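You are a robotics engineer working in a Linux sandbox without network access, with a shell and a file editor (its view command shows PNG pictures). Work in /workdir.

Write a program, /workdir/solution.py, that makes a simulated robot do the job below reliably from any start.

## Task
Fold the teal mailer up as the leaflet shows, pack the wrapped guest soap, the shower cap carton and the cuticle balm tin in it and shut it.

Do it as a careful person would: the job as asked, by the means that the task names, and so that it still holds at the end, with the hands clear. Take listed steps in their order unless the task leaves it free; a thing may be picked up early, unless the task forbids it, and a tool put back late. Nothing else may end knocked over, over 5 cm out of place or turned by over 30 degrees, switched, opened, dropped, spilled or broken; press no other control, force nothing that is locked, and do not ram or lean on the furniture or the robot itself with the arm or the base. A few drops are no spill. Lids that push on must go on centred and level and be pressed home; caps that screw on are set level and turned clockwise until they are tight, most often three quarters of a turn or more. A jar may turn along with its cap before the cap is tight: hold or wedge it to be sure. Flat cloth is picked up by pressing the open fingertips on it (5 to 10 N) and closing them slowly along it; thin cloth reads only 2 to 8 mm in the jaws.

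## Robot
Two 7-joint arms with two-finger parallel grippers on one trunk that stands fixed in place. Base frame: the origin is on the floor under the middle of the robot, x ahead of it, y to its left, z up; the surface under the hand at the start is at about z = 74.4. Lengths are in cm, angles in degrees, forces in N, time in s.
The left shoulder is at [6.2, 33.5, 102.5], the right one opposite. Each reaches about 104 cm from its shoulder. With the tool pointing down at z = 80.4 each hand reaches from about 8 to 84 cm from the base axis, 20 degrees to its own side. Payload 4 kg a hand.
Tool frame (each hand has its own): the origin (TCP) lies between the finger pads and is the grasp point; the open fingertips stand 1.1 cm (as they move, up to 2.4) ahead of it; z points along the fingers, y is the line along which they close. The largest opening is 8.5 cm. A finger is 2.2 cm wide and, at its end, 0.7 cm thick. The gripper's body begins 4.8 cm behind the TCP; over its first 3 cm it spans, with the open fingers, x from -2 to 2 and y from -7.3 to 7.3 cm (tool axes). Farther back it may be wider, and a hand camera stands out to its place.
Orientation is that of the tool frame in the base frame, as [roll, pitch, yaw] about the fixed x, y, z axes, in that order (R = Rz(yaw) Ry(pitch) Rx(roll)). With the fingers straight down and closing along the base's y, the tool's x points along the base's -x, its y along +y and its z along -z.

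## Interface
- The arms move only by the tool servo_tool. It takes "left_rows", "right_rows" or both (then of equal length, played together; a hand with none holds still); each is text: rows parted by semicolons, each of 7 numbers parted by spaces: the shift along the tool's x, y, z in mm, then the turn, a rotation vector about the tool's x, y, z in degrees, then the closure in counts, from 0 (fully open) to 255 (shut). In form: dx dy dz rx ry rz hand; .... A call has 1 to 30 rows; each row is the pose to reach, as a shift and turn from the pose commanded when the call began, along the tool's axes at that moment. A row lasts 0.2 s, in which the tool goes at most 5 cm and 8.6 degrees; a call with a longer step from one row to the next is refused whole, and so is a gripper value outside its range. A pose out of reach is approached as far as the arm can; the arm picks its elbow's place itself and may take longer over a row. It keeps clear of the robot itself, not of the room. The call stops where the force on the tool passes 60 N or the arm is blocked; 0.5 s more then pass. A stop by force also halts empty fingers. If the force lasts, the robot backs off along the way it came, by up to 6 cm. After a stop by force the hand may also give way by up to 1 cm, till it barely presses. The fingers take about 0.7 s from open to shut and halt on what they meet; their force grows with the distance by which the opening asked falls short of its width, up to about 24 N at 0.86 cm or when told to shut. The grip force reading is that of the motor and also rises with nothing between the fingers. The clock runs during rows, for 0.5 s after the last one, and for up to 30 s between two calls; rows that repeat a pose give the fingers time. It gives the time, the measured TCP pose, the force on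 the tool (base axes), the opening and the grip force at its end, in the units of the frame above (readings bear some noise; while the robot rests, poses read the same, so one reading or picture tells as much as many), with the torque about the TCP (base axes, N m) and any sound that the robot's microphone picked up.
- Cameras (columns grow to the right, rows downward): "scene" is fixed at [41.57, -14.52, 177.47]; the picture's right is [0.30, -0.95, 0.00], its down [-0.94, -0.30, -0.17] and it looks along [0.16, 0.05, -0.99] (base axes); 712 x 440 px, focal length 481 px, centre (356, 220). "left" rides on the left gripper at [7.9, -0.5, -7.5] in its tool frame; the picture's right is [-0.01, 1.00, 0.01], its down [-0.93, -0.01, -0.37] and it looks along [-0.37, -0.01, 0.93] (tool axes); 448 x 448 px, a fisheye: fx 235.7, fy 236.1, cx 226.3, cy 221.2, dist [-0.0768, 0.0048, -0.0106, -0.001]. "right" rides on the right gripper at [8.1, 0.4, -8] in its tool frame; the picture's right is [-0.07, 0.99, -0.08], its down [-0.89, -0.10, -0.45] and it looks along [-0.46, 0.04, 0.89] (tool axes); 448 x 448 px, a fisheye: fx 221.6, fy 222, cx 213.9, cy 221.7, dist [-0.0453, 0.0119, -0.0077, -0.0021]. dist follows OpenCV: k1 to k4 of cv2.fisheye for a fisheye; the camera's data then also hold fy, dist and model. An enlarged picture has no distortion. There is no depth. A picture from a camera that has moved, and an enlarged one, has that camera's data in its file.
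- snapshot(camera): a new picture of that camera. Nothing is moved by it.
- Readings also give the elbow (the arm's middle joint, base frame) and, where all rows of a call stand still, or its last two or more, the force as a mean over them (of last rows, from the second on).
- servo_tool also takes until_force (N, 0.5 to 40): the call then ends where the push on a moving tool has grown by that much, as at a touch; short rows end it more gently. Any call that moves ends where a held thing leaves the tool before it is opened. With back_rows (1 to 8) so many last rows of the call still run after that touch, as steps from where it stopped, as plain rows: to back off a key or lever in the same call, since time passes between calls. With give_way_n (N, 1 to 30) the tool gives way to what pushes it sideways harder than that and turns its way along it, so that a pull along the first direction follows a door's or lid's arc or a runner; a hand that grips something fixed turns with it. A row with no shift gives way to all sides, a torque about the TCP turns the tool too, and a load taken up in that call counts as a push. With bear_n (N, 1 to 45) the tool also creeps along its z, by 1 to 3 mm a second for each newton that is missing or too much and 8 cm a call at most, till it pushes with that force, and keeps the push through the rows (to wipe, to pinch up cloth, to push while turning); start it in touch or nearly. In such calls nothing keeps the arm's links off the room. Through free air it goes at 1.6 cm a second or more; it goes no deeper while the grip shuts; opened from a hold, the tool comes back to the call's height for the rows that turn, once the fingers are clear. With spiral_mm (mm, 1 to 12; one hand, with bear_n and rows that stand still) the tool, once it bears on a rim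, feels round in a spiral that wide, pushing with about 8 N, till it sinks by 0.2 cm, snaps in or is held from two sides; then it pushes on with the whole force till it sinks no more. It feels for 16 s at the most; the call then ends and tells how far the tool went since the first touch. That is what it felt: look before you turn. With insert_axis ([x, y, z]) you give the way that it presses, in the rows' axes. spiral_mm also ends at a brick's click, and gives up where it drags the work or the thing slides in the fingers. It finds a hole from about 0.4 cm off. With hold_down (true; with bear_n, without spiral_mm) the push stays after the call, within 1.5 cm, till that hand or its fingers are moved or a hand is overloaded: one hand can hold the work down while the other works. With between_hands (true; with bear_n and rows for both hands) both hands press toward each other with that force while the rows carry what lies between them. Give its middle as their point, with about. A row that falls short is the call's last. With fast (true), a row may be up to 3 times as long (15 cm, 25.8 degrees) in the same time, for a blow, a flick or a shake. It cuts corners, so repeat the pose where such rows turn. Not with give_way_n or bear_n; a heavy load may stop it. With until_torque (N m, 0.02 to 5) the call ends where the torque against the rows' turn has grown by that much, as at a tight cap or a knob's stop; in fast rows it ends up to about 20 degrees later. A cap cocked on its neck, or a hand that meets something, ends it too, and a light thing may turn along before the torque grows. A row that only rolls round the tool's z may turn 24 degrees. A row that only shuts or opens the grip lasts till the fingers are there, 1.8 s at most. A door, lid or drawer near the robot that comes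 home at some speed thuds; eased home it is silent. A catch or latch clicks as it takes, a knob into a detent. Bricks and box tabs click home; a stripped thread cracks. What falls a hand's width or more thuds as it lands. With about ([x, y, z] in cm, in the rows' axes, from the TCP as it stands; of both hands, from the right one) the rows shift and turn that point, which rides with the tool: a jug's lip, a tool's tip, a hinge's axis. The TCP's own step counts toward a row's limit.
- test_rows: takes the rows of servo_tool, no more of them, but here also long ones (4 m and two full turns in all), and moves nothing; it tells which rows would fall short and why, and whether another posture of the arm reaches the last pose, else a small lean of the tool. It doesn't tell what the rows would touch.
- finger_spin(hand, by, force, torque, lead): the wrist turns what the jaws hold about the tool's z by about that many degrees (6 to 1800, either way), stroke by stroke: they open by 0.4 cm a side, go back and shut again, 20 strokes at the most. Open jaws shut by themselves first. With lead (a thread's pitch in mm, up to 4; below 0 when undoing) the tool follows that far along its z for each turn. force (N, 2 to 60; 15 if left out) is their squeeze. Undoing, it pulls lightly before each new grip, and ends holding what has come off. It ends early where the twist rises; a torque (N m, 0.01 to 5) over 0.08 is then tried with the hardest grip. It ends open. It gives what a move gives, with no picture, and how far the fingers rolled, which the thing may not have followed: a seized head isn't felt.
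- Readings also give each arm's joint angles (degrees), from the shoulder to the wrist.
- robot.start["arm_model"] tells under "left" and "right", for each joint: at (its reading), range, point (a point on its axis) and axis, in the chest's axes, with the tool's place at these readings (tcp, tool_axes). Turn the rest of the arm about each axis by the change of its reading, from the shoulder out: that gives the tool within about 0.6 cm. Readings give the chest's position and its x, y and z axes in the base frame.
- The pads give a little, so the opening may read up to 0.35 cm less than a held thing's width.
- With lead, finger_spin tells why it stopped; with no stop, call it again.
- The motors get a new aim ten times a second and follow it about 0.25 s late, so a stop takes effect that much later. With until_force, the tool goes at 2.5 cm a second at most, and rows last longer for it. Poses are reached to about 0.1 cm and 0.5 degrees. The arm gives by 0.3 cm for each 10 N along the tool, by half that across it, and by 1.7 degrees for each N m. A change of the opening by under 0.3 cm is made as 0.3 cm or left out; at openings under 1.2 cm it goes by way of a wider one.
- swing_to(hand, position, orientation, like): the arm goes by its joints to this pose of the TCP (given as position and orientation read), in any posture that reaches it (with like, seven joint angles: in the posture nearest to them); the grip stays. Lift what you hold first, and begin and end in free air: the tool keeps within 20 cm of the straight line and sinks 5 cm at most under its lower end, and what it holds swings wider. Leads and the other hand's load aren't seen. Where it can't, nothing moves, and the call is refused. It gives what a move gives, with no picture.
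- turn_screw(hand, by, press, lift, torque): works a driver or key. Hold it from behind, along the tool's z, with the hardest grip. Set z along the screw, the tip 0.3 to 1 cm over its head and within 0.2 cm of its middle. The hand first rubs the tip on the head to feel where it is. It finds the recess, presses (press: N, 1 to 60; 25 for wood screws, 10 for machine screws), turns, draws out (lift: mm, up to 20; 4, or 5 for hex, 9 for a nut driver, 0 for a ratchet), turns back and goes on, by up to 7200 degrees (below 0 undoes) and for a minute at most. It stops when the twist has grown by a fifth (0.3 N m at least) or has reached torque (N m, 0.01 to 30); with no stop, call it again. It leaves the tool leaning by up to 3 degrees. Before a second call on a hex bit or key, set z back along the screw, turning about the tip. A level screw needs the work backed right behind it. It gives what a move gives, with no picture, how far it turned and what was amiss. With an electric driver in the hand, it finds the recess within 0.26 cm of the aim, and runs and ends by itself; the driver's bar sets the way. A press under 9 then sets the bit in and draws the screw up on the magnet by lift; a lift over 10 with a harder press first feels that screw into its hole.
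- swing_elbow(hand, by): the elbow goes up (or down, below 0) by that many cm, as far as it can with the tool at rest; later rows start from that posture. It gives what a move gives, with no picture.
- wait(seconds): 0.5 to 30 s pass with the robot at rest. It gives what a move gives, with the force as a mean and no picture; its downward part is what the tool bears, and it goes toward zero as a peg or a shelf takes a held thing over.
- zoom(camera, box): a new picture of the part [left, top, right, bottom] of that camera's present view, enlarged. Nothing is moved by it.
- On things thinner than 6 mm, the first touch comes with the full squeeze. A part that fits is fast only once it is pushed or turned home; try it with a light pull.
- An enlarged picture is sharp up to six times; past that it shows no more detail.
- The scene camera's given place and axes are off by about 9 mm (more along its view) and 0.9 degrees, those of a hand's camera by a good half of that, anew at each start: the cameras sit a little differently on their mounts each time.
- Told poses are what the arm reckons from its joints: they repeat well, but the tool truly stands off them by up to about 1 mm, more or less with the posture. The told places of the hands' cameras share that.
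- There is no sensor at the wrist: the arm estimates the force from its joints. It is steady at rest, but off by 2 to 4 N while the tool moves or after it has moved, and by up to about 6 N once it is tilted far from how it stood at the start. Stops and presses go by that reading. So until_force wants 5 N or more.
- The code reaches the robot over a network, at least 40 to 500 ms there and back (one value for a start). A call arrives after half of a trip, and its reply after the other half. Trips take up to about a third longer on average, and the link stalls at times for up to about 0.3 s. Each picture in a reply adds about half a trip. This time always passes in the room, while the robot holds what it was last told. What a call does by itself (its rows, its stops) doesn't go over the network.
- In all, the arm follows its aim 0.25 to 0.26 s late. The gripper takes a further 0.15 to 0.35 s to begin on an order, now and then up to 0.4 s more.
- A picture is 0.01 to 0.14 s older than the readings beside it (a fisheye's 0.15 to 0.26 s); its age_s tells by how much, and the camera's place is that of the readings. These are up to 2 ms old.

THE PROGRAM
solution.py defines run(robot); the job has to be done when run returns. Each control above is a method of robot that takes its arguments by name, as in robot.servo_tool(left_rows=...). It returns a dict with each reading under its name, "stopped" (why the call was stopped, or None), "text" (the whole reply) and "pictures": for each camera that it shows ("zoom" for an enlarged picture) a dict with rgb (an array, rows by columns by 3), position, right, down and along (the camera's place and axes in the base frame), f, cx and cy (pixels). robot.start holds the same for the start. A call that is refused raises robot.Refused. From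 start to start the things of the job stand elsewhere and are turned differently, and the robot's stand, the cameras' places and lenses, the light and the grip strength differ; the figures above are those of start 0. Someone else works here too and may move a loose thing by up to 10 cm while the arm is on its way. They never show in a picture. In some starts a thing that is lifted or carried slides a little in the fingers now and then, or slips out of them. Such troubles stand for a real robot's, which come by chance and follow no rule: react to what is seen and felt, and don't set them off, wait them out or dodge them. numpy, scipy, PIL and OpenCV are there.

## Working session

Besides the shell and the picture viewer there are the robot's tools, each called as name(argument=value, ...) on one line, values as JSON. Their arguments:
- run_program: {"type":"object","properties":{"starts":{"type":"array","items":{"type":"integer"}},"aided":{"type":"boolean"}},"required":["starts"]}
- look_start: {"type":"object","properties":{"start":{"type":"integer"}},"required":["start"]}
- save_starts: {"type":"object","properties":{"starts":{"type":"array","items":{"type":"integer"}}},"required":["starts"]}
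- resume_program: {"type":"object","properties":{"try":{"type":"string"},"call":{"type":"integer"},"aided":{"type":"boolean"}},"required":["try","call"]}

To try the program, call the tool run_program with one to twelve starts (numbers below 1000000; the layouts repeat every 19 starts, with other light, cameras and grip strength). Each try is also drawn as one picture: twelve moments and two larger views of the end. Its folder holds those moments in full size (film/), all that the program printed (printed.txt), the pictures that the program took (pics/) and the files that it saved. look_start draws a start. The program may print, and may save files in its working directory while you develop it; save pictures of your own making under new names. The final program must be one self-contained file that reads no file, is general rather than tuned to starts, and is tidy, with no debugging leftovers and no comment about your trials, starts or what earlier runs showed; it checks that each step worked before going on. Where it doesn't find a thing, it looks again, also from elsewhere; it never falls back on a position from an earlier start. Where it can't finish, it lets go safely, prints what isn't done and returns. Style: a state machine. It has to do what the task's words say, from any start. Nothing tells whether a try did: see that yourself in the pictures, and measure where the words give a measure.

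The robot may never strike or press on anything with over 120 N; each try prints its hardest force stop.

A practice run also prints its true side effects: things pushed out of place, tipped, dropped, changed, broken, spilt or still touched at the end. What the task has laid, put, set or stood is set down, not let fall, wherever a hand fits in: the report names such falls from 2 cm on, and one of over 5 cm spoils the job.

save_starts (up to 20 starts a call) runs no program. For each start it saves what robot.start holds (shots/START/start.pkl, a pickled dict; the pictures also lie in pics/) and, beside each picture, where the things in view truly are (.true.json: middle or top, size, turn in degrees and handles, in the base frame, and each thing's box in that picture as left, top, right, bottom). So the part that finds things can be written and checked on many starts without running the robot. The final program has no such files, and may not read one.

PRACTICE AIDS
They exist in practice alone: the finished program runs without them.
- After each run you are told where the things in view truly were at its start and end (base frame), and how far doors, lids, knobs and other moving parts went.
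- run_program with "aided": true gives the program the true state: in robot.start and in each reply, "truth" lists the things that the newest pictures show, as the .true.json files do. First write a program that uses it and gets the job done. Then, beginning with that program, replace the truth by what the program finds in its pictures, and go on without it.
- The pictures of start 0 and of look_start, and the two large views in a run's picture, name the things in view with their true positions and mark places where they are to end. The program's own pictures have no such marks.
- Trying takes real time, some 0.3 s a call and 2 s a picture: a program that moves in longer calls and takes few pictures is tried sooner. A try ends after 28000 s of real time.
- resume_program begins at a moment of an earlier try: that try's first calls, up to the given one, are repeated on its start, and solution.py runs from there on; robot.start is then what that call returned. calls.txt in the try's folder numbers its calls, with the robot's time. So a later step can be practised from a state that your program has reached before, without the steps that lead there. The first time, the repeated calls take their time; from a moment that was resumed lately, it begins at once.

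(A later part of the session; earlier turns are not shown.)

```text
truly, parts that move: teal mailer right wall top turns from 90 (shut) to 0 (open) degrees: -0 at the start, -0.1 to 103.6 on the way, 87.5 at the end; teal mailer right inner wall turns from 90 (shut) to 0 (open) degrees: -0 at the start, -0 to 105.8 on the way, 92.5 at the end; teal mailer right outer wall turns from 90 (shut) to 0 (open) degrees: -0 at the start, -0.5 to 90.4 on the way, 89.6 at the end; teal mailer right front ear turns from 90 (shut) to 0 (open) degrees: -0 at the start, -0 to 172 on the way, 89.5 at the end; teal mailer right back ear turns from 90 (shut) to 0 (open) degrees: 0 at the start, 0 to 172 on the way, 89.5 at the end; teal mailer tuck flap turns from 90 (shut) to 0 (open) degrees: -0 at the start, -0 to 111.8 on the way, 91.1 at the end; teal mailer front wall turns from 90 (shut) to 0 (open) degrees: 0 at the start, -49.6 to 135.8 on the way, 89.1 at the end; teal mailer right lid wing turns from 90 (shut) to 0 (open) degrees: 0 at the start, -9.3 to 97.9 on the way, 88.1 at the end
pack_item: the hand has come away empty
The mailer is folded, packed and shut.

start 59: the program ran to its end; ended at 838 s after 470 calls; force stops 0; side effects: none; picture: runs/058_start59/film.png
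truly, at the start (base frame, cm): teal mailer middle [68.5, -1.9, 73.1], turned 133.0 degrees; wrapped guest soap middle [53.3, -34.7, 73.8], turned 179.0 degrees; teal mailer inside top [68.2, -2.2, 73.2], turned 133.0 degrees; shower cap carton middle [60.3, 30.6, 73.8], turned 62.0 degrees; cuticle balm tin middle [80.7, -24.3, 73.8], turned 155.0 degrees; teal mailer right inner wall middle [55.8, 11.8, 73.1], turned to 0.0 degrees (shut 90.0, open 0.0); teal mailer right wall top middle [57.9, 9.6, 73.1], turned to 0.0 degrees (shut 90.0, open 0.0); teal mailer right outer wall middle [60.0, 7.3, 73.1], turned to -0.0 degrees (shut 90.0, open 0.0); teal mailer right front ear middle [66.6, 12.4, 73.1], turned to -0.0 degrees (shut 90.0, open 0.0); teal mailer right back ear middle [54.4, 1.1, 73.1], turned to 0.0 degrees (shut 90.0, open 0.0); teal mailer tuck flap middle [50.1, -18.8, 73.1], turned to -0.0 degrees (shut 90.0, open 0.0); teal mailer left lid wing middle [63.4, -21.5, 73.1], turned to 0.0 degrees (shut 90.0, open 0.0); teal mailer lid middle [56.1, -13.4, 73.1], turned to -0.0 degrees (shut 90.0, open 0.0); teal mailer right lid wing middle [48.6, -5.5, 73.1], turned to 0.0 degrees (shut 90.0, open 0.0); teal mailer left back ear middle [70.4, -16.2, 73.1], turned to 0.0 degrees (shut 90.0, open 0.0); teal mailer back wall middle [62.2, -7.7, 73.1], turned to -0.0 degrees (shut 90.0, open 0.0)
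truly, at the end (base frame, cm): teal mailer right wall top middle [57.7, -9.6, 78.9], turned to 88.2 degrees (shut 90.0, open 0.0); teal mailer left wall top middle [57.7, 9.2, 78.9], turned to 87.9 degrees (shut 90.0, open 0.0); teal mailer right lid wing middle [57.5, -9.0, 76.7], turned to 88.9 degrees (shut 90.0, open 0.0); teal mailer right outer wall middle [57.7, -9.8, 76.0], turned to 89.5 degrees (shut 90.0, open 0.0); teal mailer right inner wall middle [57.7, -9.3, 76.1], turned to 91.0 degrees (shut 90.0, open 0.0); teal mailer left lid wing middle [57.6, 8.6, 76.7], turned to 88.3 degrees (shut 90.0, open 0.0); teal mailer left outer wall middle [57.7, 9.4, 76.0], turned to 89.6 degrees (shut 90.0, open 0.0); teal mailer left inner wall middle [57.7, 8.9, 76.1], turned to 92.0 degrees (shut 90.0, open 0.0); teal mailer lid middle [57.7, -0.2, 78.8], turned to 89.2 degrees (shut 90.0, open 0.0); teal mailer tuck flap middle [52.3, -0.2, 76.2], turned to 90.4 degrees (shut 90.0, open 0.0); teal mailer front wall middle [52.1, -0.2, 76.0], turned to 89.1 degrees (shut 90.0, open 0.0); teal mailer back wall middle [63.2, -0.2, 76.0], turned to 91.3 degrees (shut 90.0, open 0.0)
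truly, parts that move: teal mailer right inner wall turns from 90 (shut) to 0 (open) degrees: 0 at the start, 0 to 102.2 on the way, 91 at the end; teal mailer right wall top turns from 90 (shut) to 0 (open) degrees: 0 at the start, -0.1 to 103.5 on the way, 88.2 at the end; teal mailer right outer wall turns from 90 (shut) to 0 (open) degrees: -0 at the start, -1 to 90.4 on the way, 89.5 at the end; teal mailer right front ear turns from 90 (shut) to 0 (open) degrees: -0 at the start, -0 to 171.4 on the way, 89.5 at the end; teal mailer right back ear turns from 90 (shut) to 0 (open) degrees: 0 at the start, 0 to 172 on the way, 89.5 at the end; teal mailer tuck flap turns from 90 (shut) to 0 (open) degrees: -0 at the start, -0.1 to 112 on the way, 90.4 at the end; teal mailer left lid wing turns from 90 (shut) to 0 (open) degrees: 0 at the start, 0 to 98 on the way, 88.3 at the end; teal mailer lid turns from 90 (shut) to 0 (open) degrees: -0 at the start, -4.3 to 89.2 on the way, 89.2 at the end
The mailer is folded, packed and shut.

start 60: the program ran to its end; ended at 737 s after 419 calls; force stops 0; side effects: none; picture: runs/058_start60/film.png
truly, at the start (base frame, cm): teal mailer middle [48.8, -3.0, 75.0], turned -126.0 degrees; wrapped guest soap middle [53.7, -35.9, 75.7], turned 97.0 degrees; teal mailer inside top [49.1, -3.2, 75.1], turned -126.0 degrees; shower cap carton middle [58.2, 28.8, 75.7], turned -92.0 degrees; cuticle balm tin middle [63.2, -33.4, 75.7], turned -25.0 degrees; teal mailer left front ear middle [49.0, 11.5, 75.0], turned to -0.0 degrees (shut 90.0, open 0.0); teal mailer left wall top middle [58.0, 9.6, 75.0], turned to 0.0 degrees (shut 90.0, open 0.0); teal mailer left inner wall middle [59.8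, 12.1, 75.0], turned to 0.0 degrees (shut 90.0, open 0.0); teal mailer left outer wall middle [56.1, 7.1, 75.0], turned to -0.0 degrees (shut 90.0, open 0.0); teal mailer front wall middle [41.9, 2.0, 75.0], turned to 0.0 degrees (shut 90.0, open 0.0); teal mailer left back ear middle [62.5, 1.6, 75.0], turned to 0.0 degrees (shut 90.0, open 0.0); teal mailer right back ear middle [48.5, -17.4, 75.0], turned to 0.0 degrees (shut 90.0, open 0.0); teal mailer right lid wing middle [56.1, -21.9, 75.0], turned to 0.0 degrees (shut 90.0, open 0.0); teal mailer right inner wall middle [37.7, -18.1, 75.0], turned to 0.0 degrees (shut 90.0, open 0.0); teal mailer right wall top middle [39.5, -15.6, 75.0], turned to 0.0 degrees (shut 90.0, open 0.0); teal mailer right outer wall middle [41.4, -13.1, 75.0], turned to -0.0 degrees (shut 90.0, open 0.0)
truly, at the end (base frame, cm): teal mailer left wall top middle [57.0, 9.4, 80.8], turned to 87.7 degrees (shut 90.0, open 0.0); teal mailer right wall top middle [57.2, -9.4, 80.8], turned to 87.5 degrees (shut 90.0, open 0.0); teal mailer left lid wing middle [56.9, 8.8, 78.6], turned to 88.2 degrees (shut 90.0, open 0.0); teal mailer right lid wing middle [57.1, -8.8, 78.6], turned to 88.3 degrees (shut 90.0, open 0.0); teal mailer left outer wall middle [57.0, 9.6, 77.9], turned to 89.6 degrees (shut 90.0, open 0.0); teal mailer right outer wall middle [57.2, -9.6, 77.9], turned to 89.6 degrees (shut 90.0, open 0.0); teal mailer left inner wall middle [57.0, 9.1, 77.9], turned to 92.3 degrees (shut 90.0, open 0.0); teal mailer lid middle [57.1, 0.0, 80.7], turned to 89.2 degrees (shut 90.0, open 0.0); teal mailer tuck flap middle [51.7, -0.1, 78.1], turned to 90.4 degrees (shut 90.0, open 0.0); teal mailer front wall middle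 [51.5, -0.1, 77.8], turned to 89.1 degrees (shut 90.0, open 0.0); teal mailer back wall middle [62.7, 0.1, 77.9], turned to 91.3 degrees (shut 90.0, open 0.0)
truly, parts that move: teal mailer left front ear turns from 90 (shut) to 0 (open) degrees: -0 at the start, -0 to 172 on the way, 89.5 at the end; teal mailer left wall top turns from 90 (shut) to 0 (open) degrees: 0 at the start, 0 to 103 on the way, 87.7 at the end; teal mailer left inner wall turns from 90 (shut) to 0 (open) degrees: 0 at the start, 0 to 107.6 on the way, 92.3 at the end; teal mailer left outer wall turns from 90 (shut) to 0 (open) degrees: -0 at the start, -1 to 90.4 on the way, 89.6 at the end; teal mailer front wall turns from 90 (shut) to 0 (open) degrees: 0 at the start, -50.2 to 136.6 on the way, 89.1 at the end; teal mailer left back ear turns from 90 (shut) to 0 (open) degrees: 0 at the start, -0.1 to 172 on the way, 89.5 at the end; teal mailer right back ear turns from 90 (shut) to 0 (open) degrees: 0 at the start, 0 to 172 on the way, 89.5 at the end; teal mailer right lid wing turns from 90 (shut) to 0 (open) degrees: 0 at the start, -7.7 to 96.8 on the way, 88.3 at the end
The mailer is folded, packed and shut.

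start 61: the program ran to its end; ended at 745 s after 403 calls; force stops 0; side effects: none; picture: runs/058_start61/film.png
truly, at the start (base frame, cm): teal mailer middle [58.2, 1.6, 73.2], turned -34.0 degrees; wrapped guest soap middle [56.1, 39.6, 73.9], turned 126.0 degrees; teal mailer inside top [58.5, 1.9, 73.3], turned -34.0 degrees; shower cap carton middle [60.8, -29.9, 74.0], turned -18.0 degrees; cuticle balm tin middle [53.5, -23.3, 74.0], turned 1.0 degrees; teal mailer left back ear middle [53.1, 15.1, 73.2], turned to 0.0 degrees (shut 90.0, open 0.0); teal mailer left lid wing middle [58.6, 21.9, 73.2], turned to 0.0 degrees (shut 90.0, open 0.0); teal mailer left wall top middle [45.2, 10.3, 73.2], turned to 0.0 degrees (shut 90.0, open 0.0); teal mailer left inner wall middle [42.7, 12.0, 73.2], turned to 0.0 degrees (shut 90.0, open 0.0); teal mailer left outer wall middle [47.8, 8.6, 73.2], turned to -0.0 degrees (shut 90.0, open 0.0); teal mailer back wall middle [63.0, 8.7, 73.2], turned to -0.0 degrees (shut 90.0, open 0.0); teal mailer lid middle [67.6, 15.7, 73.2], turned to -0.0 degrees (shut 90.0, open 0.0); teal mailer left front ear middle [43.8, 1.2, 73.2], turned to -0.0 degrees (shut 90.0, open 0.0); teal mailer front wall middle [53.5, -5.4, 73.2], turned to 0.0 degrees (shut 90.0, open 0.0); teal mailer right front ear middle [63.4, -11.9, 73.2], turned to -0.0 degrees (shut 90.0, open 0.0); teal mailer tuck flap middle [72.1, 22.4, 73.2], turned to -0.0 degrees (shut 90.0, open 0.0)
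truly, at the end (base frame, cm): teal mailer left wall top middle [57.5, 9.4, 79.1], turned to 87.8 degrees (shut 90.0, open 0.0); teal mailer right wall top middle [57.8, -9.3, 79.0], turned to 88.4 degrees (shut 90.0, open 0.0); teal mailer left lid wing middle [57.3, 8.9, 76.8], turned to 88.3 degrees (shut 90.0, open 0.0); teal mailer left outer wall middle [57.5, 9.6, 76.2], turned to 89.6 degrees (shut 90.0, open 0.0); teal mailer right lid wing middle [57.6, -8.8, 76.8], turned to 88.2 degrees (shut 90.0, open 0.0); teal mailer right outer wall middle [57.8, -9.6, 76.2], turned to 89.6 degrees (shut 90.0, open 0.0); teal mailer left inner wall middle [57.5, 9.2, 76.2], turned to 92.1 degrees (shut 90.0, open 0.0); teal mailer right inner wall middle [57.8, -9.1, 76.2], turned to 91.6 degrees (shut 90.0, open 0.0); teal mailer lid middle [57.6, 0.0, 79.0], turned to 89.2 degrees (shut 90.0, open 0.0); teal mailer tuck flap middle [52.2, 0.0, 76.3], turned to 90.4 degrees (shut 90.0, open 0.0); teal mailer front wall middle [52.0, 0.0, 76.1], turned to 89.1 degrees (shut 90.0, open 0.0); teal mailer back wall middle [63.2, 0.1, 76.1], turned to 91.3 degrees (shut 90.0, open 0.0)
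truly, parts that move: teal mailer left back ear turns from 90 (shut) to 0 (open) degrees: 0 at the start, -0.2 to 172 on the way, 89.5 at the end; teal mailer left lid wing turns from 90 (shut) to 0 (open) degrees: 0 at the start, 0 to 97.7 on the way, 88.3 at the end; teal mailer left wall top turns from 90 (shut) to 0 (open) degrees: 0 at the start, 0 to 103.3 on the way, 87.8 at the end; teal mailer left inner wall turns from 90 (shut) to 0 (open) degrees: 0 at the start, 0 to 103 on the way, 92.1 at the end; teal mailer left outer wall turns from 90 (shut) to 0 (open) degrees: -0 at the start, -0.7 to 90.4 on the way, 89.6 at the end; teal mailer back wall turns from 90 (shut) to 0 (open) degrees: -0 at the start, -0 to 91.3 on the way, 91.3 at the end; teal mailer lid turns from 90 (shut) to 0 (open) degrees: -0 at the start, -3 to 89.2 on the way, 89.2 at the end; teal mailer left front ear turns from 90 (shut) to 0 (open) degrees: -0 at the start, -0 to 172 on the way, 89.5 at the end
The mailer is folded, packed and shut.

start 62: the program ran to its end; ended at 841 s after 446 calls; force stops 0; side effects: none; picture: runs/058_start62/film.png
truly, at the start (base frame, cm): teal mailer middle [61.3, -22.9, 75.1], turned -35.0 degrees; wrapped guest soap middle [53.7, -47.9, 75.8], turned -69.0 degrees; teal mailer inside top [61.5, -22.6, 75.2], turned -35.0 degrees; shower cap carton middle [60.9, 14.2, 75.8], turned 152.0 degrees; cuticle balm tin middle [70.8, -43.8, 75.9], turned -10.0 degrees; teal mailer front wall middle [56.5, -29.9, 75.1], turned to 0.0 degrees (shut 90.0, open 0.0); teal mailer left front ear middle [46.8, -23.1, 75.1], turned to -0.0 degrees (shut 90.0, open 0.0); teal mailer right front ear middle [66.3, -36.5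, 75.1], turned to -0.0 degrees (shut 90.0, open 0.0); teal mailer left inner wall middle [45.9, -12.3, 75.1], turned to 0.0 degrees (shut 90.0, open 0.0); teal mailer left outer wall middle [51.0, -15.8, 75.1], turned to -0.0 degrees (shut 90.0, open 0.0); teal mailer left wall top middle [48.4, -14.1, 75.1], turned to 0.0 degrees (shut 90.0, open 0.0); teal mailer right outer wall middle [71.6, -30.0, 75.1], turned to -0.0 degrees (shut 90.0, open 0.0); teal mailer right wall top middle [74.2, -31.8, 75.1], turned to 0.0 degrees (shut 90.0, open 0.0); teal mailer left back ear middle [56.3, -9.4, 75.1], turned to 0.0 degrees (shut 90.0, open 0.0); teal mailer right inner wall middle [76.7, -33.6, 75.1], turned to 0.0 degrees (shut 90.0, open 0.0); teal mailer back wall middle [66.1, -15.9, 75.1], turned to -0.0 degrees (shut 90.0, open 0.0)
truly, at the end (base frame, cm): teal mailer left wall top middle [57.5, 9.2, 80.9], turned to 88.2 degrees (shut 90.0, open 0.0); teal mailer right wall top middle [57.8, -9.5, 80.9], turned to 87.7 degrees (shut 90.0, open 0.0); teal mailer left lid wing middle [57.2, 8.7, 78.8], turned to 88.3 degrees (shut 90.0, open 0.0); teal mailer right lid wing middle [57.5, -9.0, 78.8], turned to 88.3 degrees (shut 90.0, open 0.0); teal mailer left outer wall middle [57.5, 9.5, 78.0], turned to 89.6 degrees (shut 90.0, open 0.0); teal mailer right outer wall middle [57.8, -9.7, 78.0], turned to 89.6 degrees (shut 90.0, open 0.0); teal mailer left inner wall middle [57.5, 9.0, 78.0], turned to 91.7 degrees (shut 90.0, open 0.0); teal mailer lid middle [57.6, -0.1, 81.0], turned to 87.7 degrees (shut 90.0, open 0.0); teal mailer tuck flap middle [52.2, -0.2, 78.5], turned to 91.8 degrees (shut 90.0, open 0.0); teal mailer front wall middle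 [52.0, -0.2, 77.9], turned to 89.1 degrees (shut 90.0, open 0.0); teal mailer back wall middle [63.1, -0.1, 78.0], turned to 91.3 degrees (shut 90.0, open 0.0)
truly, parts that move: teal mailer front wall turns from 90 (shut) to 0 (open) degrees: 0 at the start, -49.8 to 135.8 on the way, 89.1 at the end; teal mailer left front ear turns from 90 (shut) to 0 (open) degrees: -0 at the start, -0 to 169.5 on the way, 89.5 at the end; teal mailer right front ear turns from 90 (shut) to 0 (open) degrees: -0 at the start, -0 to 172 on the way, 89.5 at the end; teal mailer left inner wall turns from 90 (shut) to 0 (open) degrees: 0 at the start, 0 to 103.3 on the way, 91.7 at the end; teal mailer left outer wall turns from 90 (shut) to 0 (open) degrees: -0 at the start, -0.9 to 90.4 on the way, 89.6 at the end; teal mailer left wall top turns from 90 (shut) to 0 (open) degrees: 0 at the start, 0 to 102.6 on the way, 88.2 at the end; teal mailer right outer wall turns from 90 (shut) to 0 (open) degrees: -0 at the start, -0.7 to 90.4 on the way, 89.6 at the end; teal mailer right wall top turns from 90 (shut) to 0 (open) degrees: 0 at the start, 0 to 102.9 on the way, 87.7 at the end
The mailer is folded, packed and shut.

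start 63: the program ran to its end; ended at 735 s after 428 calls; force stops 0; side effects: none; picture: runs/058_start63/film.png
truly, at the start (base frame, cm): teal mailer middle [56.0, -7.1, 73.6], turned -78.0 degrees; wrapped guest soap middle [54.3, 27.2, 74.3], turned -136.0 degrees; teal mailer inside top [56.4, -7.0, 73.7], turned -78.0 degrees; shower cap carton middle [45.9, -25.2, 74.4], turned 34.0 degrees; cuticle balm tin middle [66.9, -30.1, 74.3], turned 128.0 degrees; teal mailer right inner wall middle [60.0, -25.4, 73.6], turned to 0.0 degrees (shut 90.0, open 0.0); teal mailer right wall top middle [59.3, -22.4, 73.6], turned to 0.0 degrees (shut 90.0, open 0.0); teal mailer right front ear middle [50.4, -20.4, 73.6], turned to -0.0 degrees (shut 90.0, open 0.0); teal mailer right outer wall middle [58.7, -19.3, 73.6], turned to -0.0 degrees (shut 90.0, open 0.0); teal mailer right back ear middle [66.7, -16.9, 73.6], turned to 0.0 degrees (shut 90.0, open 0.0); teal mailer front wall middle [47.7, -8.9, 73.6], turned to 0.0 degrees (shut 90.0, open 0.0); teal mailer right lid wing middle [75.0, -14.2, 73.6], turned to 0.0 degrees (shut 90.0, open 0.0); teal mailer left inner wall middle [52.1, 11.2, 73.6], turned to 0.0 degrees (shut 90.0, open 0.0); teal mailer left front ear middle [45.4, 2.7, 73.6], turned to -0.0 degrees (shut 90.0, open 0.0); teal mailer left wall top middle [52.7, 8.2, 73.6], turned to 0.0 degrees (shut 90.0, open 0.0); teal mailer back wall middle [64.3, -5.3, 73.6], turned to -0.0 degrees (shut 90.0, open 0.0)
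truly, at the end (base frame, cm): teal mailer right wall top middle [57.9, -9.6, 79.4], turned to 87.5 degrees (shut 90.0, open 0.0); teal mailer left wall top middle [57.9, 9.2, 79.4], turned to 88.1 degrees (shut 90.0, open 0.0); teal mailer right lid wing middle [57.7, -9.0, 77.2], turned to 88.5 degrees (shut 90.0, open 0.0); teal mailer right outer wall middle [57.9, -9.8, 76.5], turned to 89.6 degrees (shut 90.0, open 0.0); teal mailer left lid wing middle [57.7, 8.6, 77.2], turned to 88.4 degrees (shut 90.0, open 0.0); teal mailer left outer wall middle [57.9, 9.4, 76.5], turned to 89.6 degrees (shut 90.0, open 0.0); teal mailer left inner wall middle [57.9, 8.9, 76.6], turned to 91.7 degrees (shut 90.0, open 0.0); teal mailer lid middle [57.9, -0.2, 79.4], turned to 88.8 degrees (shut 90.0, open 0.0); teal mailer tuck flap middle [52.4, -0.2, 76.8], turned to 90.8 degrees (shut 90.0, open 0.0); teal mailer front wall middle [52.3, -0.2, 76.5], turned to 89.0 degrees (shut 90.0, open 0.0); teal mailer back wall middle [63.4, -0.2, 76.5], turned to 91.3 degrees (shut 90.0, open 0.0)
truly, parts that move: teal mailer right inner wall turns from 90 (shut) to 0 (open) degrees: 0 at the start, 0 to 106.8 on the way, 92.2 at the end; teal mailer right wall top turns from 90 (shut) to 0 (open) degrees: 0 at the start, 0 to 100.4 on the way, 87.5 at the end; teal mailer right front ear turns from 90 (shut) to 0 (open) degrees: -0 at the start, -0 to 172 on the way, 89.5 at the end; teal mailer right outer wall turns from 90 (shut) to 0 (open) degrees: -0 at the start, -0.4 to 90.4 on the way, 89.6 at the end; teal mailer right back ear turns from 90 (shut) to 0 (open) degrees: 0 at the start, -0.1 to 172 on the way, 89.5 at the end; teal mailer front wall turns from 90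 (shut) to 0 (open) degrees: 0 at the start, -50.2 to 132.8 on the way, 89 at the end; teal mailer right lid wing turns from 90 (shut) to 0 (open) degrees: 0 at the start, 0 to 97.2 on the way, 88.5 at the end; teal mailer left inner wall turns from 90 (shut) to 0 (open) degrees: 0 at the start, 0 to 103 on the way, 91.7 at the end
The mailer is folded, packed and shut.

start 64: the program ran to its end; ended at 816 s after 382 calls; force stops 0; side effects: none; picture: runs/058_start64/film.png
truly, at the start (base frame, cm): teal mailer middle [56.6, -16.2, 74.1], turned -91.0 degrees; wrapped guest soap middle [75.6, -42.4, 74.8], turned -45.0 degrees; teal mailer inside top [57.0, -16.3, 74.2], turned -91.0 degrees; shower cap carton middle [46.5, -42.2, 74.8], turned 121.0 degrees; cuticle balm tin middle [61.9, 12.1, 74.8], turned 59.0 degrees; teal mailer right inner wall middle [56.3, -35.0, 74.1], turned to 0.0 degrees (shut 90.0, open 0.0); teal mailer right wall top middle [56.3, -31.9, 74.1], turned to 0.0 degrees (shut 90.0, open 0.0); teal mailer right outer wall middle [56.4, -28.7, 74.1], turned to 0.0 degrees (shut 90.0, open 0.0); teal mailer right front ear middle [48.0, -27.9, 74.1], turned to -0.0 degrees (shut 90.0, open 0.0); teal mailer left front ear middle [48.4, -4.3, 74.1], turned to -0.0 degrees (shut 90.0, open 0.0); teal mailer right back ear middle [64.7, -28.2, 74.1], turned to 0.0 degrees (shut 90.0, open 0.0); teal mailer left inner wall middle [56.9, 2.5, 74.1], turned to 0.0 degrees (shut 90.0, open 0.0); teal mailer left wall top middle [56.8, -0.6, 74.1], turned to 0.0 degrees (shut 90.0, open 0.0); teal mailer left outer wall middle [56.8, -3.7, 74.1], turned to -0.0 degrees (shut 90.0, open 0.0); teal mailer front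 wall middle [48.1, -16.1, 74.1], turned to 0.0 degrees (shut 90.0, open 0.0); teal mailer right lid wing middle [73.4, -27.4, 74.1], turned to 0.0 degrees (shut 90.0, open 0.0)
truly, at the end (base frame, cm): teal mailer right wall top middle [57.5, -9.8, 79.9], turned to 87.9 degrees (shut 90.0, open 0.0); teal mailer left wall top middle [57.8, 8.9, 79.9], turned to 88.4 degrees (shut 90.0, open 0.0); teal mailer right lid wing middle [57.3, -9.2, 77.8], turned to 88.6 degrees (shut 90.0, open 0.0); teal mailer right outer wall middle [57.5, -10.0, 77.0], turned to 89.6 degrees (shut 90.0, open 0.0); teal mailer right inner wall middle [57.5, -9.5, 77.1], turned to 91.7 degrees (shut 90.0, open 0.0); teal mailer left lid wing middle [57.6, 8.4, 77.8], turned to 88.2 degrees (shut 90.0, open 0.0); teal mailer left outer wall middle [57.8, 9.2, 77.0], turned to 89.6 degrees (shut 90.0, open 0.0); teal mailer left inner wall middle [57.8, 8.7, 77.1], turned to 91.5 degrees (shut 90.0, open 0.0); teal mailer lid middle [57.6, -0.4, 80.0], turned to 88.1 degrees (shut 90.0, open 0.0); teal mailer tuck flap middle [52.2, -0.4, 77.4], turned to 91.5 degrees (shut 90.0, open 0.0); teal mailer front wall middle [52.0, -0.4, 77.0], turned to 89.1 degrees (shut 90.0, open 0.0); teal mailer back wall middle [63.2, -0.5, 77.0], turned to 91.3 degrees (shut 90.0, open 0.0)
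truly, parts that move: teal mailer right inner wall turns from 90 (shut) to 0 (open) degrees: 0 at the start, 0 to 102 on the way, 91.7 at the end; teal mailer right wall top turns from 90 (shut) to 0 (open) degrees: 0 at the start, 0 to 103.3 on the way, 87.9 at the end; teal mailer right outer wall turns from 90 (shut) to 0 (open) degrees: 0 at the start, -0.5 to 90.4 on the way, 89.6 at the end; teal mailer right front ear turns from 90 (shut) to 0 (open) degrees: -0 at the start, -0 to 171.1 on the way, 89.5 at the end; teal mailer left front ear turns from 90 (shut) to 0 (open) degrees: -0 at the start, -0 to 172 on the way, 89.5 at the end; teal mailer right back ear turns from 90 (shut) to 0 (open) degrees: 0 at the start, 0 to 171.5 on the way, 89.5 at the end; teal mailer left inner wall turns from 90 (shut) to 0 (open) degrees: 0 at the start, 0 to 102.8 on the way, 91.5 at the end; teal mailer left wall top turns from 90 (shut) to 0 (open) degrees: 0 at the start, -0.1 to 103.3 on the way, 88.4 at the end
The mailer is folded, packed and shut.

start 65: the program ran to its end; ended at 834 s after 477 calls; force stops 0; side effects: none; picture: runs/058_start65/film.png
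truly, at the start (base frame, cm): teal mailer middle [37.1, -28.1, 74.2], turned -84.0 degrees; wrapped guest soap middle [39.7, -50.3, 75.1], turned 2.0 degrees; teal mailer inside top [37.5, -28.1, 74.3], turned -84.0 degrees; shower cap carton middle [53.0, -44.3, 74.9], turned -80.0 degrees; cuticle balm tin middle [44.0, -3.6, 74.9], turned 104.0 degrees; teal mailer right inner wall middle [39.0, -46.7, 74.2], turned to -0.0 degrees (shut 90.0, open 0.0); teal mailer right wall top middle [38.7, -43.7, 74.2], turned to -0.0 degrees (shut 90.0, open 0.0); teal mailer right back ear middle [46.6, -39.0, 74.2], turned to 0.0 degrees (shut 90.0, open 0.0); teal mailer left inner wall middle [35.2, -9.5, 74.2], turned to 0.0 degrees (shut 90.0, open 0.0); teal mailer right outer wall middle [38.4, -40.6, 74.2], turned to -0.0 degrees (shut 90.0, open 0.0); teal mailer left wall top middle [35.5, -12.6, 74.2], turned to 0.0 degrees (shut 90.0, open 0.0); teal mailer left outer wall middle [35.8, -15.7, 74.2], turned to -0.0 degrees (shut 90.0, open 0.0); teal mailer right lid wing middle [55.2, -37.3, 74.2], turned to 0.0 degrees (shut 90.0, open 0.0); teal mailer left back ear middle [44.2, -15.5, 74.2], turned to 0.0 degrees (shut 90.0, open 0.0); pen pot middle [69.0, -81.1, 79.0], turned -71.0 degrees; teal mailer right front ear middle [30.0, -40.7, 74.2], turned to -0.0 degrees (shut 90.0, open 0.0)
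truly, at the end (base frame, cm): teal mailer middle [57.9, -0.3, 74.2], turned -90.0 degrees; wrapped guest soap middle [57.8, -6.1, 75.1], turned 180.0 degrees; shower cap carton middle [57.3, 5.6, 75.1], turned -179.0 degrees; teal mailer right wall top middle [57.9, -9.7, 80.0], turned to 88.0 degrees (shut 90.0, open 0.0); teal mailer left wall top middle [57.9, 9.0, 80.0], turned to 87.9 degrees (shut 90.0, open 0.0); teal mailer right lid wing middle [57.7, -9.1, 77.8], turned to 88.9 degrees (shut 90.0, open 0.0); teal mailer right outer wall middle [57.9, -10.0, 77.1], turned to 89.5 degrees (shut 90.0, open 0.0); teal mailer left lid wing middle [57.7, 8.5, 77.8], turned to 88.7 degrees (shut 90.0, open 0.0); teal mailer left outer wall middle [57.9, 9.3, 77.1], turned to 89.5 degrees (shut 90.0, open 0.0); teal mailer left inner wall middle [57.9, 8.7, 77.2], turned to 91.6 degrees (shut 90.0, open 0.0); leaflet middle [78.1, -36.5, 87.4], turned -111.0 degrees; teal mailer lid middle [57.9, -0.3, 80.0], turned to 88.9 degrees (shut 90.0, open 0.0); teal mailer tuck flap middle [52.5, -0.3, 77.4], turned to 90.7 degrees (shut 90.0, open 0.0); teal mailer front wall middle [52.3, -0.3, 77.1], turned to 89.1 degrees (shut 90.0, open 0.0); teal mailer back wall middle [63.4, -0.4, 77.1], turned to 91.3 degrees (shut 90.0, open 0.0)
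truly, parts that move: teal mailer right inner wall turns from 90 (shut) to 0 (open) degrees: -0 at the start, -0 to 104 on the way, 91.2 at the end; teal mailer right wall top turns from 90 (shut) to 0 (open) degrees: -0 at the start, -0.1 to 103.7 on the way, 88 at the end; teal mailer right back ear turns from 90 (shut) to 0 (open) degrees: 0 at the start, 0 to 172 on the way, 89.5 at the end; teal mailer left inner wall turns from 90 (shut) to 0 (open) degrees: 0 at the start, 0 to 107.1 on the way, 91.6 at the end; teal mailer right outer wall turns from 90 (shut) to 0 (open) degrees: -0 at the start, -0.8 to 90.4 on the way, 89.5 at the end; teal mailer left wall top turns from 90 (shut) to 0 (open) degrees: 0 at the start, 0 to 102.3 on the way, 87.9 at the end; teal mailer left outer wall turns from 90 (shut) to 0 (open) degrees: -0 at the start, -0.8 to 90.4 on the way, 89.5 at the end; teal mailer right lid wing turns from 90 (shut) to 0 (open) degrees: 0 at the start, -6.6 to 96.5 on the way, 88.9 at the end
pack_item: what the hand held has slipped out
The mailer is folded, packed and shut.

start 66: the program ran to its end; ended at 803 s after 435 calls; force stops 0; side effects: none; picture: runs/058_start66/film.png
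truly, at the start (base frame, cm): teal mailer middle [61.8, 7.1, 73.6], turned 66.0 degrees; wrapped guest soap middle [48.1, 44.5, 74.4], turned 78.0 degrees; teal mailer inside top [61.5, 7.3, 73.7], turned 66.0 degrees; shower cap carton middle [68.3, -17.2, 74.4], turned -52.0 degrees; cuticle balm tin middle [48.5, -18.8, 74.4], turned 29.0 degrees; teal mailer left inner wall middle [54.3, -10.0, 73.6], turned to 0.0 degrees (shut 90.0, open 0.0); teal mailer left wall top middle [55.5, -7.2, 73.6], turned to 0.0 degrees (shut 90.0, open 0.0); teal mailer left outer wall middle [56.8, -4.3, 73.6], turned to -0.0 degrees (shut 90.0, open 0.0); teal mailer left front ear middle [64.7, -7.0, 73.6], turned to -0.0 degrees (shut 90.0, open 0.0); teal mailer left back ear middle [49.5, -0.3, 73.6], turned to 0.0 degrees (shut 90.0, open 0.0); teal mailer right lid wing middle [50.6, 24.0, 73.6], turned to 0.0 degrees (shut 90.0, open 0.0); teal mailer left lid wing middle [41.8, 4.0, 73.6], turned to 0.0 degrees (shut 90.0, open 0.0); teal mailer tuck flap middle [39.0, 17.2, 73.6], turned to -0.0 degrees (shut 90.0, open 0.0); teal mailer lid middle [46.4, 13.9, 73.6], turned to -0.0 degrees (shut 90.0, open 0.0); teal mailer right back ear middle [59.0, 21.3, 73.6], turned to 0.0 degrees (shut 90.0, open 0.0); teal mailer front wall middle [69.6, 3.7, 73.6], turned to 0.0 degrees (shut 90.0, open 0.0)
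truly, at the end (base frame, cm): teal mailer right wall top middle [57.7, -10.0, 79.5], turned to 88.0 degrees (shut 90.0, open 0.0); teal mailer left wall top middle [57.5, 8.8, 79.5], turned to 87.9 degrees (shut 90.0, open 0.0); teal mailer right lid wing middle [57.5, -9.4, 77.3], turned to 88.9 degrees (shut 90.0, open 0.0); teal mailer right outer wall middle [57.7, -10.2, 76.6], turned to 89.5 degrees (shut 90.0, open 0.0); teal mailer right inner wall middle [57.7, -9.7, 76.6], turned to 91.3 degrees (shut 90.0, open 0.0); teal mailer left lid wing middle [57.3, 8.2, 77.3], turned to 88.9 degrees (shut 90.0, open 0.0); teal mailer left outer wall middle [57.5, 9.0, 76.6], turned to 89.5 degrees (shut 90.0, open 0.0); teal mailer left inner wall middle [57.5, 8.5, 76.6], turned to 91.4 degrees (shut 90.0, open 0.0); teal mailer lid middle [57.6, -0.6, 79.4], turned to 89.0 degrees (shut 90.0, open 0.0); teal mailer tuck flap middle [52.1, -0.6, 76.8], turned to 90.6 degrees (shut 90.0, open 0.0); teal mailer front wall middle [51.9, -0.6, 76.5], turned to 89.1 degrees (shut 90.0, open 0.0); teal mailer back wall middle [63.1, -0.5, 76.5], turned to 91.2 degrees (shut 90.0, open 0.0)
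truly, parts that move: teal mailer left inner wall turns from 90 (shut) to 0 (open) degrees: 0 at the start, 0 to 107.2 on the way, 91.4 at the end; teal mailer left wall top turns from 90 (shut) to 0 (open) degrees: 0 at the start, 0 to 101.7 on the way, 87.9 at the end; teal mailer left outer wall turns from 90 (shut) to 0 (open) degrees: -0 at the start, -0.5 to 90.5 on the way, 89.5 at the end; teal mailer left front ear turns from 90 (shut) to 0 (open) degrees: -0 at the start, -0 to 172 on the way, 89.5 at the end; teal mailer left back ear turns from 90 (shut) to 0 (open) degrees: 0 at the start, 0 to 172 on the way, 89.5 at the end; teal mailer right lid wing turns from 90 (shut) to 0 (open) degrees: 0 at the start, -8.5 to 97.2 on the way, 88.9 at the end; teal mailer left lid wing turns from 90 (shut) to 0 (open) degrees: 0 at the start, -0.2 to 98.7 on the way, 88.9 at the end; teal mailer tuck flap turns from 90 (shut) to 0 (open) degrees: -0 at the start, -0 to 112 on the way, 90.6 at the end
The mailer is folded, packed and shut.

start 67: the program ran to its end; ended at 735 s after 405 calls; force stops 0; side effects: none; picture: runs/058_start67/film.png
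truly, at the start (base frame, cm): teal mailer middle [53.0, -24.0, 74.2], turned -118.0 degrees; wrapped guest soap middle [53.0, -57.9, 74.9], turned -144.0 degrees; teal mailer inside top [53.4, -24.2, 74.3], turned -118.0 degrees; shower cap carton middle [67.5, -48.5, 74.9], turned -130.0 degrees; cuticle balm tin middle [62.0, 13.7, 74.9], turned 164.0 degrees; teal mailer right inner wall middle [44.2, -40.5, 74.2], turned to 0.0 degrees (shut 90.0, open 0.0); teal mailer right wall top middle [45.7, -37.8, 74.2], turned to 0.0 degrees (shut 90.0, open 0.0); teal mailer left front ear middle [51.3, -9.7, 74.2], turned to -0.0 degrees (shut 90.0, open 0.0); teal mailer right back ear middle [54.8, -38.4, 74.2], turned to 0.0 degrees (shut 90.0, open 0.0); teal mailer right lid wing middle [62.9, -41.7, 74.2], turned to 0.0 degrees (shut 90.0, open 0.0); teal mailer right outer wall middle [47.1, -35.0, 74.2], turned to 0.0 degrees (shut 90.0, open 0.0); teal mailer front wall middle [45.6, -20.0, 74.2], turned to 0.0 degrees (shut 90.0, open 0.0); teal mailer left outer wall middle [58.9, -13.0, 74.2], turned to -0.0 degrees (shut 90.0, open 0.0); teal mailer left wall top middle [60.4, -10.2, 74.2], turned to 0.0 degrees (shut 90.0, open 0.0); teal mailer left inner wall middle [61.9, -7.5, 74.2], turned to 0.0 degrees (shut 90.0, open 0.0); teal mailer right front ear middle [40.1, -30.5, 74.2], turned to -0.0 degrees (shut 90.0, open 0.0)
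truly, at the end (base frame, cm): teal mailer right wall top middle [57.5, -9.6, 80.0], turned to 87.6 degrees (shut 90.0, open 0.0); teal mailer left wall top middle [57.6, 9.2, 80.0], turned to 88.4 degrees (shut 90.0, open 0.0); teal mailer right lid wing middle [57.3, -9.0, 77.8], turned to 88.3 degrees (shut 90.0, open 0.0); teal mailer right outer wall middle [57.5, -9.8, 77.1], turned to 89.6 degrees (shut 90.0, open 0.0); teal mailer left lid wing middle [57.4, 8.6, 77.8], turned to 88.0 degrees (shut 90.0, open 0.0); teal mailer left outer wall middle [57.6, 9.4, 77.1], turned to 89.6 degrees (shut 90.0, open 0.0); teal mailer right inner wall middle [57.5, -9.3, 77.1], turned to 92.3 degrees (shut 90.0, open 0.0); teal mailer left inner wall middle [57.6, 8.9, 77.1], turned to 91.7 degrees (shut 90.0, open 0.0); teal mailer lid middle [57.5, -0.2, 80.0], turned to 88.2 degrees (shut 90.0, open 0.0); teal mailer tuck flap middle [52.1, -0.2, 77.5], turned to 91.3 degrees (shut 90.0, open 0.0); teal mailer front wall middle [51.9, -0.2, 77.0], turned to 89.1 degrees (shut 90.0, open 0.0); teal mailer back wall middle [63.1, -0.2, 77.1], turned to 91.3 degrees (shut 90.0, open 0.0)
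truly, parts that move: teal mailer right inner wall turns from 90 (shut) to 0 (open) degrees: 0 at the start, 0 to 106.5 on the way, 92.3 at the end; teal mailer right wall top turns from 90 (shut) to 0 (open) degrees: 0 at the start, 0 to 103.4 on the way, 87.6 at the end; teal mailer left front ear turns from 90 (shut) to 0 (open) degrees: -0 at the start, -0 to 172 on the way, 89.5 at the end; teal mailer right back ear turns from 90 (shut) to 0 (open) degrees: 0 at the start, 0 to 172 on the way, 89.5 at the end; teal mailer right lid wing turns from 90 (shut) to 0 (open) degrees: 0 at the start, 0 to 96.6 on the way, 88.3 at the end; teal mailer right outer wall turns from 90 (shut) to 0 (open) degrees: 0 at the start, -0.5 to 90.4 on the way, 89.6 at the end; teal mailer front wall turns from 90 (shut) to 0 (open) degrees: 0 at the start, -49.4 to 132.2 on the way, 89.1 at the end; teal mailer left outer wall turns from 90 (shut) to 0 (open) degrees: -0 at the start, -0.7 to 90.4 on the way, 89.6 at the end
The mailer is folded, packed and shut.
```

```bash
cd /workdir && ls runs | tail -15 && grep -h '^shut' runs/058*/log.txt | head -40; cat dev/B; wc -l src/*
```

```text
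057_start54
057_start55
057_start56
058_start49
058_start57
058_start58
058_start59
058_start60
058_start61
058_start62
058_start63
058_start64
058_start65
058_start66
058_start67
shut #431 t=779 |l[-10. 0. 5.8] F[ 1 0 13] w5.07 |r[ 2.6 -3.6 14.7] F[ 0 1 -1] w6.12 |M[0.1 0.1 0.2] -0 0 bw=91 fw=89 lbe=90 liw=92 llw=88 low=90 lwt=88 l=90 rlw=88 rwt=88 tf=90 wra[ 6.1 -0.3 1.1] -1 sho[-5.6 -0.4 1.1] 1 cut[ 0.1 -0.4 1.2] 89
shut #411 t=876 |l[-9.9 0.2 5.8] F[-2 1 8] w5.08 |r[ 2.6 -3.6 14.7] F[ 2 -1 1] w5.84 |M[0.2 0.4 0.2] -0 0 bw=91 fw=89 lbe=90 liw=92 llw=88 low=90 lwt=88 l=90 rlw=88 rwt=88 tf=90 wra[ 5.9 -0.6 1.1] -1 sho[-5.7 -0.7 1.1] 1 cut[ 0. -0.5 1.1] -62
shut #462 t=959 |l[-10.1 0.2 5.6] F[0 0 8] w5.08 |r[ 2.4 -3.6 14.8] F[ 1 0 -1] w6.12 |M[0.2 0.2 0.1] 0 0 bw=91 fw=89 liw=92 llw=88 low=90 lwt=88 l=88 rfe=90 rlw=88 rwt=88 tf=91 wra[ 5.9 -0.4 1.1] -1 sho[-5.6 -0.7 1. ] 2 cut[ 0.1 -0.7 1.1] -70
shut #460 t=818 |l[-10. 0.3 5.8] F[ 0 1 11] w4.96 |r[ 2.6 -3.8 14.7] F[-1 1 -1] w6.09 |M[0.1 0.4 0.2] 0 0 bw=91 fw=89 lbe=90 liw=92 llw=88 low=90 lwt=88 l=89 rlw=89 rwt=88 tf=90 wra[ 6. -0.4 1.1] -1 sho[-5.9 -0.2 1.1] 2 cut[ 0. -0.9 1.1] -43
shut #409 t=718 |l[-10. 0.1 5.7] F[ 1 -1 12] w5.08 |r[ 2.5 -3.7 14.7] F[ 0 -1 -1] w6.12 |M[0.1 0.2 0.2] 0 0 bw=91 fw=89 lbe=90 liw=92 llw=88 low=90 lwt=88 l=89 rlw=88 rwt=88 tf=90 wra[ 5.9 -0.7 1.1] -2 sho[-6. -0.7 1.1] 0 cut[-0.2 -0.6 1.1] -84
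shut #392 t=726 |l[-9.9 0.1 5.8] F[ 0 0 12] w5.17 |r[ 2.5 -3.7 14.7] F[-1 0 -1] w6.09 |M[0.1 0.2 0.1] 1 0 bw=91 fw=89 lbe=90 liw=92 llw=88 low=90 lwt=88 l=89 rlw=88 rwt=88 tf=90 wra[ 6.2 -0.4 1. ] -1 sho[-5.5 -0.9 1.1] 6 cut[ 0.2 -1. 1.1] -72
shut #436 t=821 |l[-10.2 0.1 5.7] F[-1 0 10] w5.05 |r[ 2.5 -3.7 14.8] F[0 0 1] w5.89 |M[0.1 0.1 0.1] 0 0 bw=91 fw=89 liw=92 llw=88 low=90 lwt=88 l=88 rfe=90 rlw=88 rwt=88 tf=92 wra[ 5.6 -0.4 1. ] -2 sho[-5.8 -0.7 1. ] 2 cut[-0.4 -0.4 1.1] -42
shut #418 t=717 |l[-10.1 0.1 5.6] F[ 0 0 12] w5.08 |r[ 2.5 -3.7 14.7] F[ 0 0 -1] w6.12 |M[0.3 0.5 0.1] -0 0 bw=91 fw=89 lbe=90 liw=92 llw=88 low=90 lwt=88 l=89 rlw=88 rwt=88 tf=91 wra[ 5.8 -0.4 1. ] -3 sho[-6. 0.2 1.1] 2 cut[-0.3 -0.1 1. ] 69
shut #372 t=794 |l[-10. 0.3 5.7] F[-1 2 8] w5.08 |r[ 2.6 -3.6 14.6] F[ 2 -2 -1] w5.88 |M[0.3 0.2 0.2] -1 0 bw=91 fw=89 liw=92 llw=88 low=90 lwt=88 l=88 riw=92 rlw=89 rwt=88 tf=92 wra[ 5.9 -0.1 1.1] -2 sho[-6. -0.1 1.1] 1 cut[-0.3 -0.5 1.1] 89
shut #466 t=815 |l[-10.1 0.2 5.7] F[-1 -1 11] w5.07 |r[ 2.5 -3.7 14.7] F[-1 3 1] w5.88 |M[0.2 0.5 0.1] -0 0 bw=91 fw=89 lbe=90 liw=92 llw=89 low=90 lwt=88 l=89 rlw=89 rwt=88 tf=91 wra[6. 0.4 1. ] -0 sho[-5.7 -0.1 1. ] 1 cut[0.1 0.1 1. ] -61
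shut #425 t=784 |l[-10. 0.3 5.7] F[ 0 -1 9] w5.05 |r[ 2.5 -3.6 14.8] F[-1 1 1] w6.11 |M[0.5 0.2 0.2] 0 0 bw=91 fw=89 lbe=90 liw=91 llw=89 low=90 lwt=88 l=89 rlw=89 rwt=88 tf=91 wra[ 5.9 -1.4 1.2] -8 sho[-6.1 -0.7 1.2] 1 cut[-0.3 -0.8 1.2] 0
shut #395 t=716 |l[-10. -0. 5.7] F[ 0 1 10] w5.08 |r[ 2.5 -3.5 14.8] F[1 1 0] w5.88 |M[0.3 0.5 0.2] -0 0 bw=91 fw=89 liw=92 llw=88 low=90 lwt=88 l=88 riw=92 rlw=88 rwt=88 tf=91 wra[ 5.5 -0.5 1.1] -2 sho[-6.1 -0.1 1.1] -0 cut[-0.6 -0.4 1.1] 11
#!/bin/bash
# build: B exp.py -> experiment build; B -> final build
cd /workdir
if [ -n "$1" ]; then cat src/*.py dev/debug.py dev/$1 > solution.py; else cat src/*.py | grep -v '#D$' > solution.py; fi
python3 -c "import solution" 
  297 src/10_core.py
   62 src/20_mailer.py
  261 src/30_vision.py
   74 src/40_slide.py
  202 src/50_walls.py
  177 src/60_items.py
   92 src/70_lid.py
  426 src/90_job.py
 1591 total
```

```bash
cd /workdir && cat runs/058_start58/printed.txt | head -40; grep -n -i -B12 -A12 'empty' runs/058_start58/log.txt | cut -c1-220 | head -80
```

```text
pack_item: the hand has come away empty
The mailer is folded, packed and shut.
107-== check_contents #283 wide 54
108-fit #289 t=613 r=1073 [46.7 0. 73.7] -90.1 match 0.94 |M[-0.1 -0. 0.1] 0.1 bw=89 lbe=90 liw=92 low=90 lwt=88 rbe=90 riw=93 rlw=-1 row=90 rwt=88
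109-  item wrapped [46.1 -5.4] -1 score 0.37 err [0.1 0. ] 0
110-  item shower  none 0.10
111-  item cuticle none 0.10
112-== pack_item #292 wide 54
113-fit #298 t=629 r=1087 [46.8 0. 73.7] -90.1 match 0.94 |M[-0.1 -0.1 0.1] 0.1 lbe=90 liw=92 low=90 lwt=88 rbe=90 rfe=90 riw=93 rlw=-1 row=90 rwt=88
114-  item shower  [71.8 35. ] 82 score 0.16 err [-0.2  0.2] 1
115-  item cuticle [ 52.6 -43.4] 43 score 0.47 err [ 0.4 -0.2] -82
116-  item shower  [72.  34.8] 81 score 0.23 err [0. 0.] 0
117-  item shower  [72. 35.] 82 score 0.25 err [0.  0.2] 1
118-gripped 9.4 #308 t=648 |l[-34.9 25. 0.4] F[ 0 3 -2] w3.55 |r[29. 0.3 25.7] F[-1 -2 1] w8.48 |M[-0.1 -0.1 0.1] 0 0 lbe=90 low=90 lwt=88 riw=93 rlw=-1 row=90 rwt=88
119:SETBACK the hand has come away empty #310 t=649 |l[-34.9 25. 3. ] F[-2 2 -2] w3.55[-18 71 -51 50 49 77 78] |r[29. 0.3 25.7] F[-1 -1 1] w8.48[-56 38 -74 95 16 68 52] |M[-0.1 -0.1 0.1] 0 0 lbe=90 low=90 lwt=88 rfe=90 r
120-== check_contents #313 wide 55
121-fit #317 t=658 r=1116 [46.7 0. 73.7] -89.9 match 0.96 |M[-0.1 -0. 0.1] -0.1 lbe=90 liw=92 low=90 lwt=88 rbe=90 rfe=90 riw=93 rlw=-1 row=90 rwt=88
122-  item wrapped [46.1 -5.4] -1 score 0.37 err [0.1 0. ] 0
123-  item shower  none 0.10
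124-  item cuticle none 0.10
125-== pack_item #320 wide 54
126-fit #326 t=673 r=1135 [46.7 0. 73.7] -89.9 match 0.96 |M[-0.1 -0. 0.1] -0.1 liw=92 low=90 lwt=88 rbe=90 rfe=90 riw=93 rlw=-1 row=90 rwt=88
127-  item shower  none 0.10
128-  item cuticle [ 52.6 -43.4] 43 score 0.47 err [ 0.4 -0.2] -82
129-  ! heard: thud
130-  item shower  [47.4 30.6] 126 score 0.18 err [0.3 0. ] 1
131-  item cuticle [ 52.6 -43.4] 33 score 0.44 err [ 0.4 -0.2] 88
```

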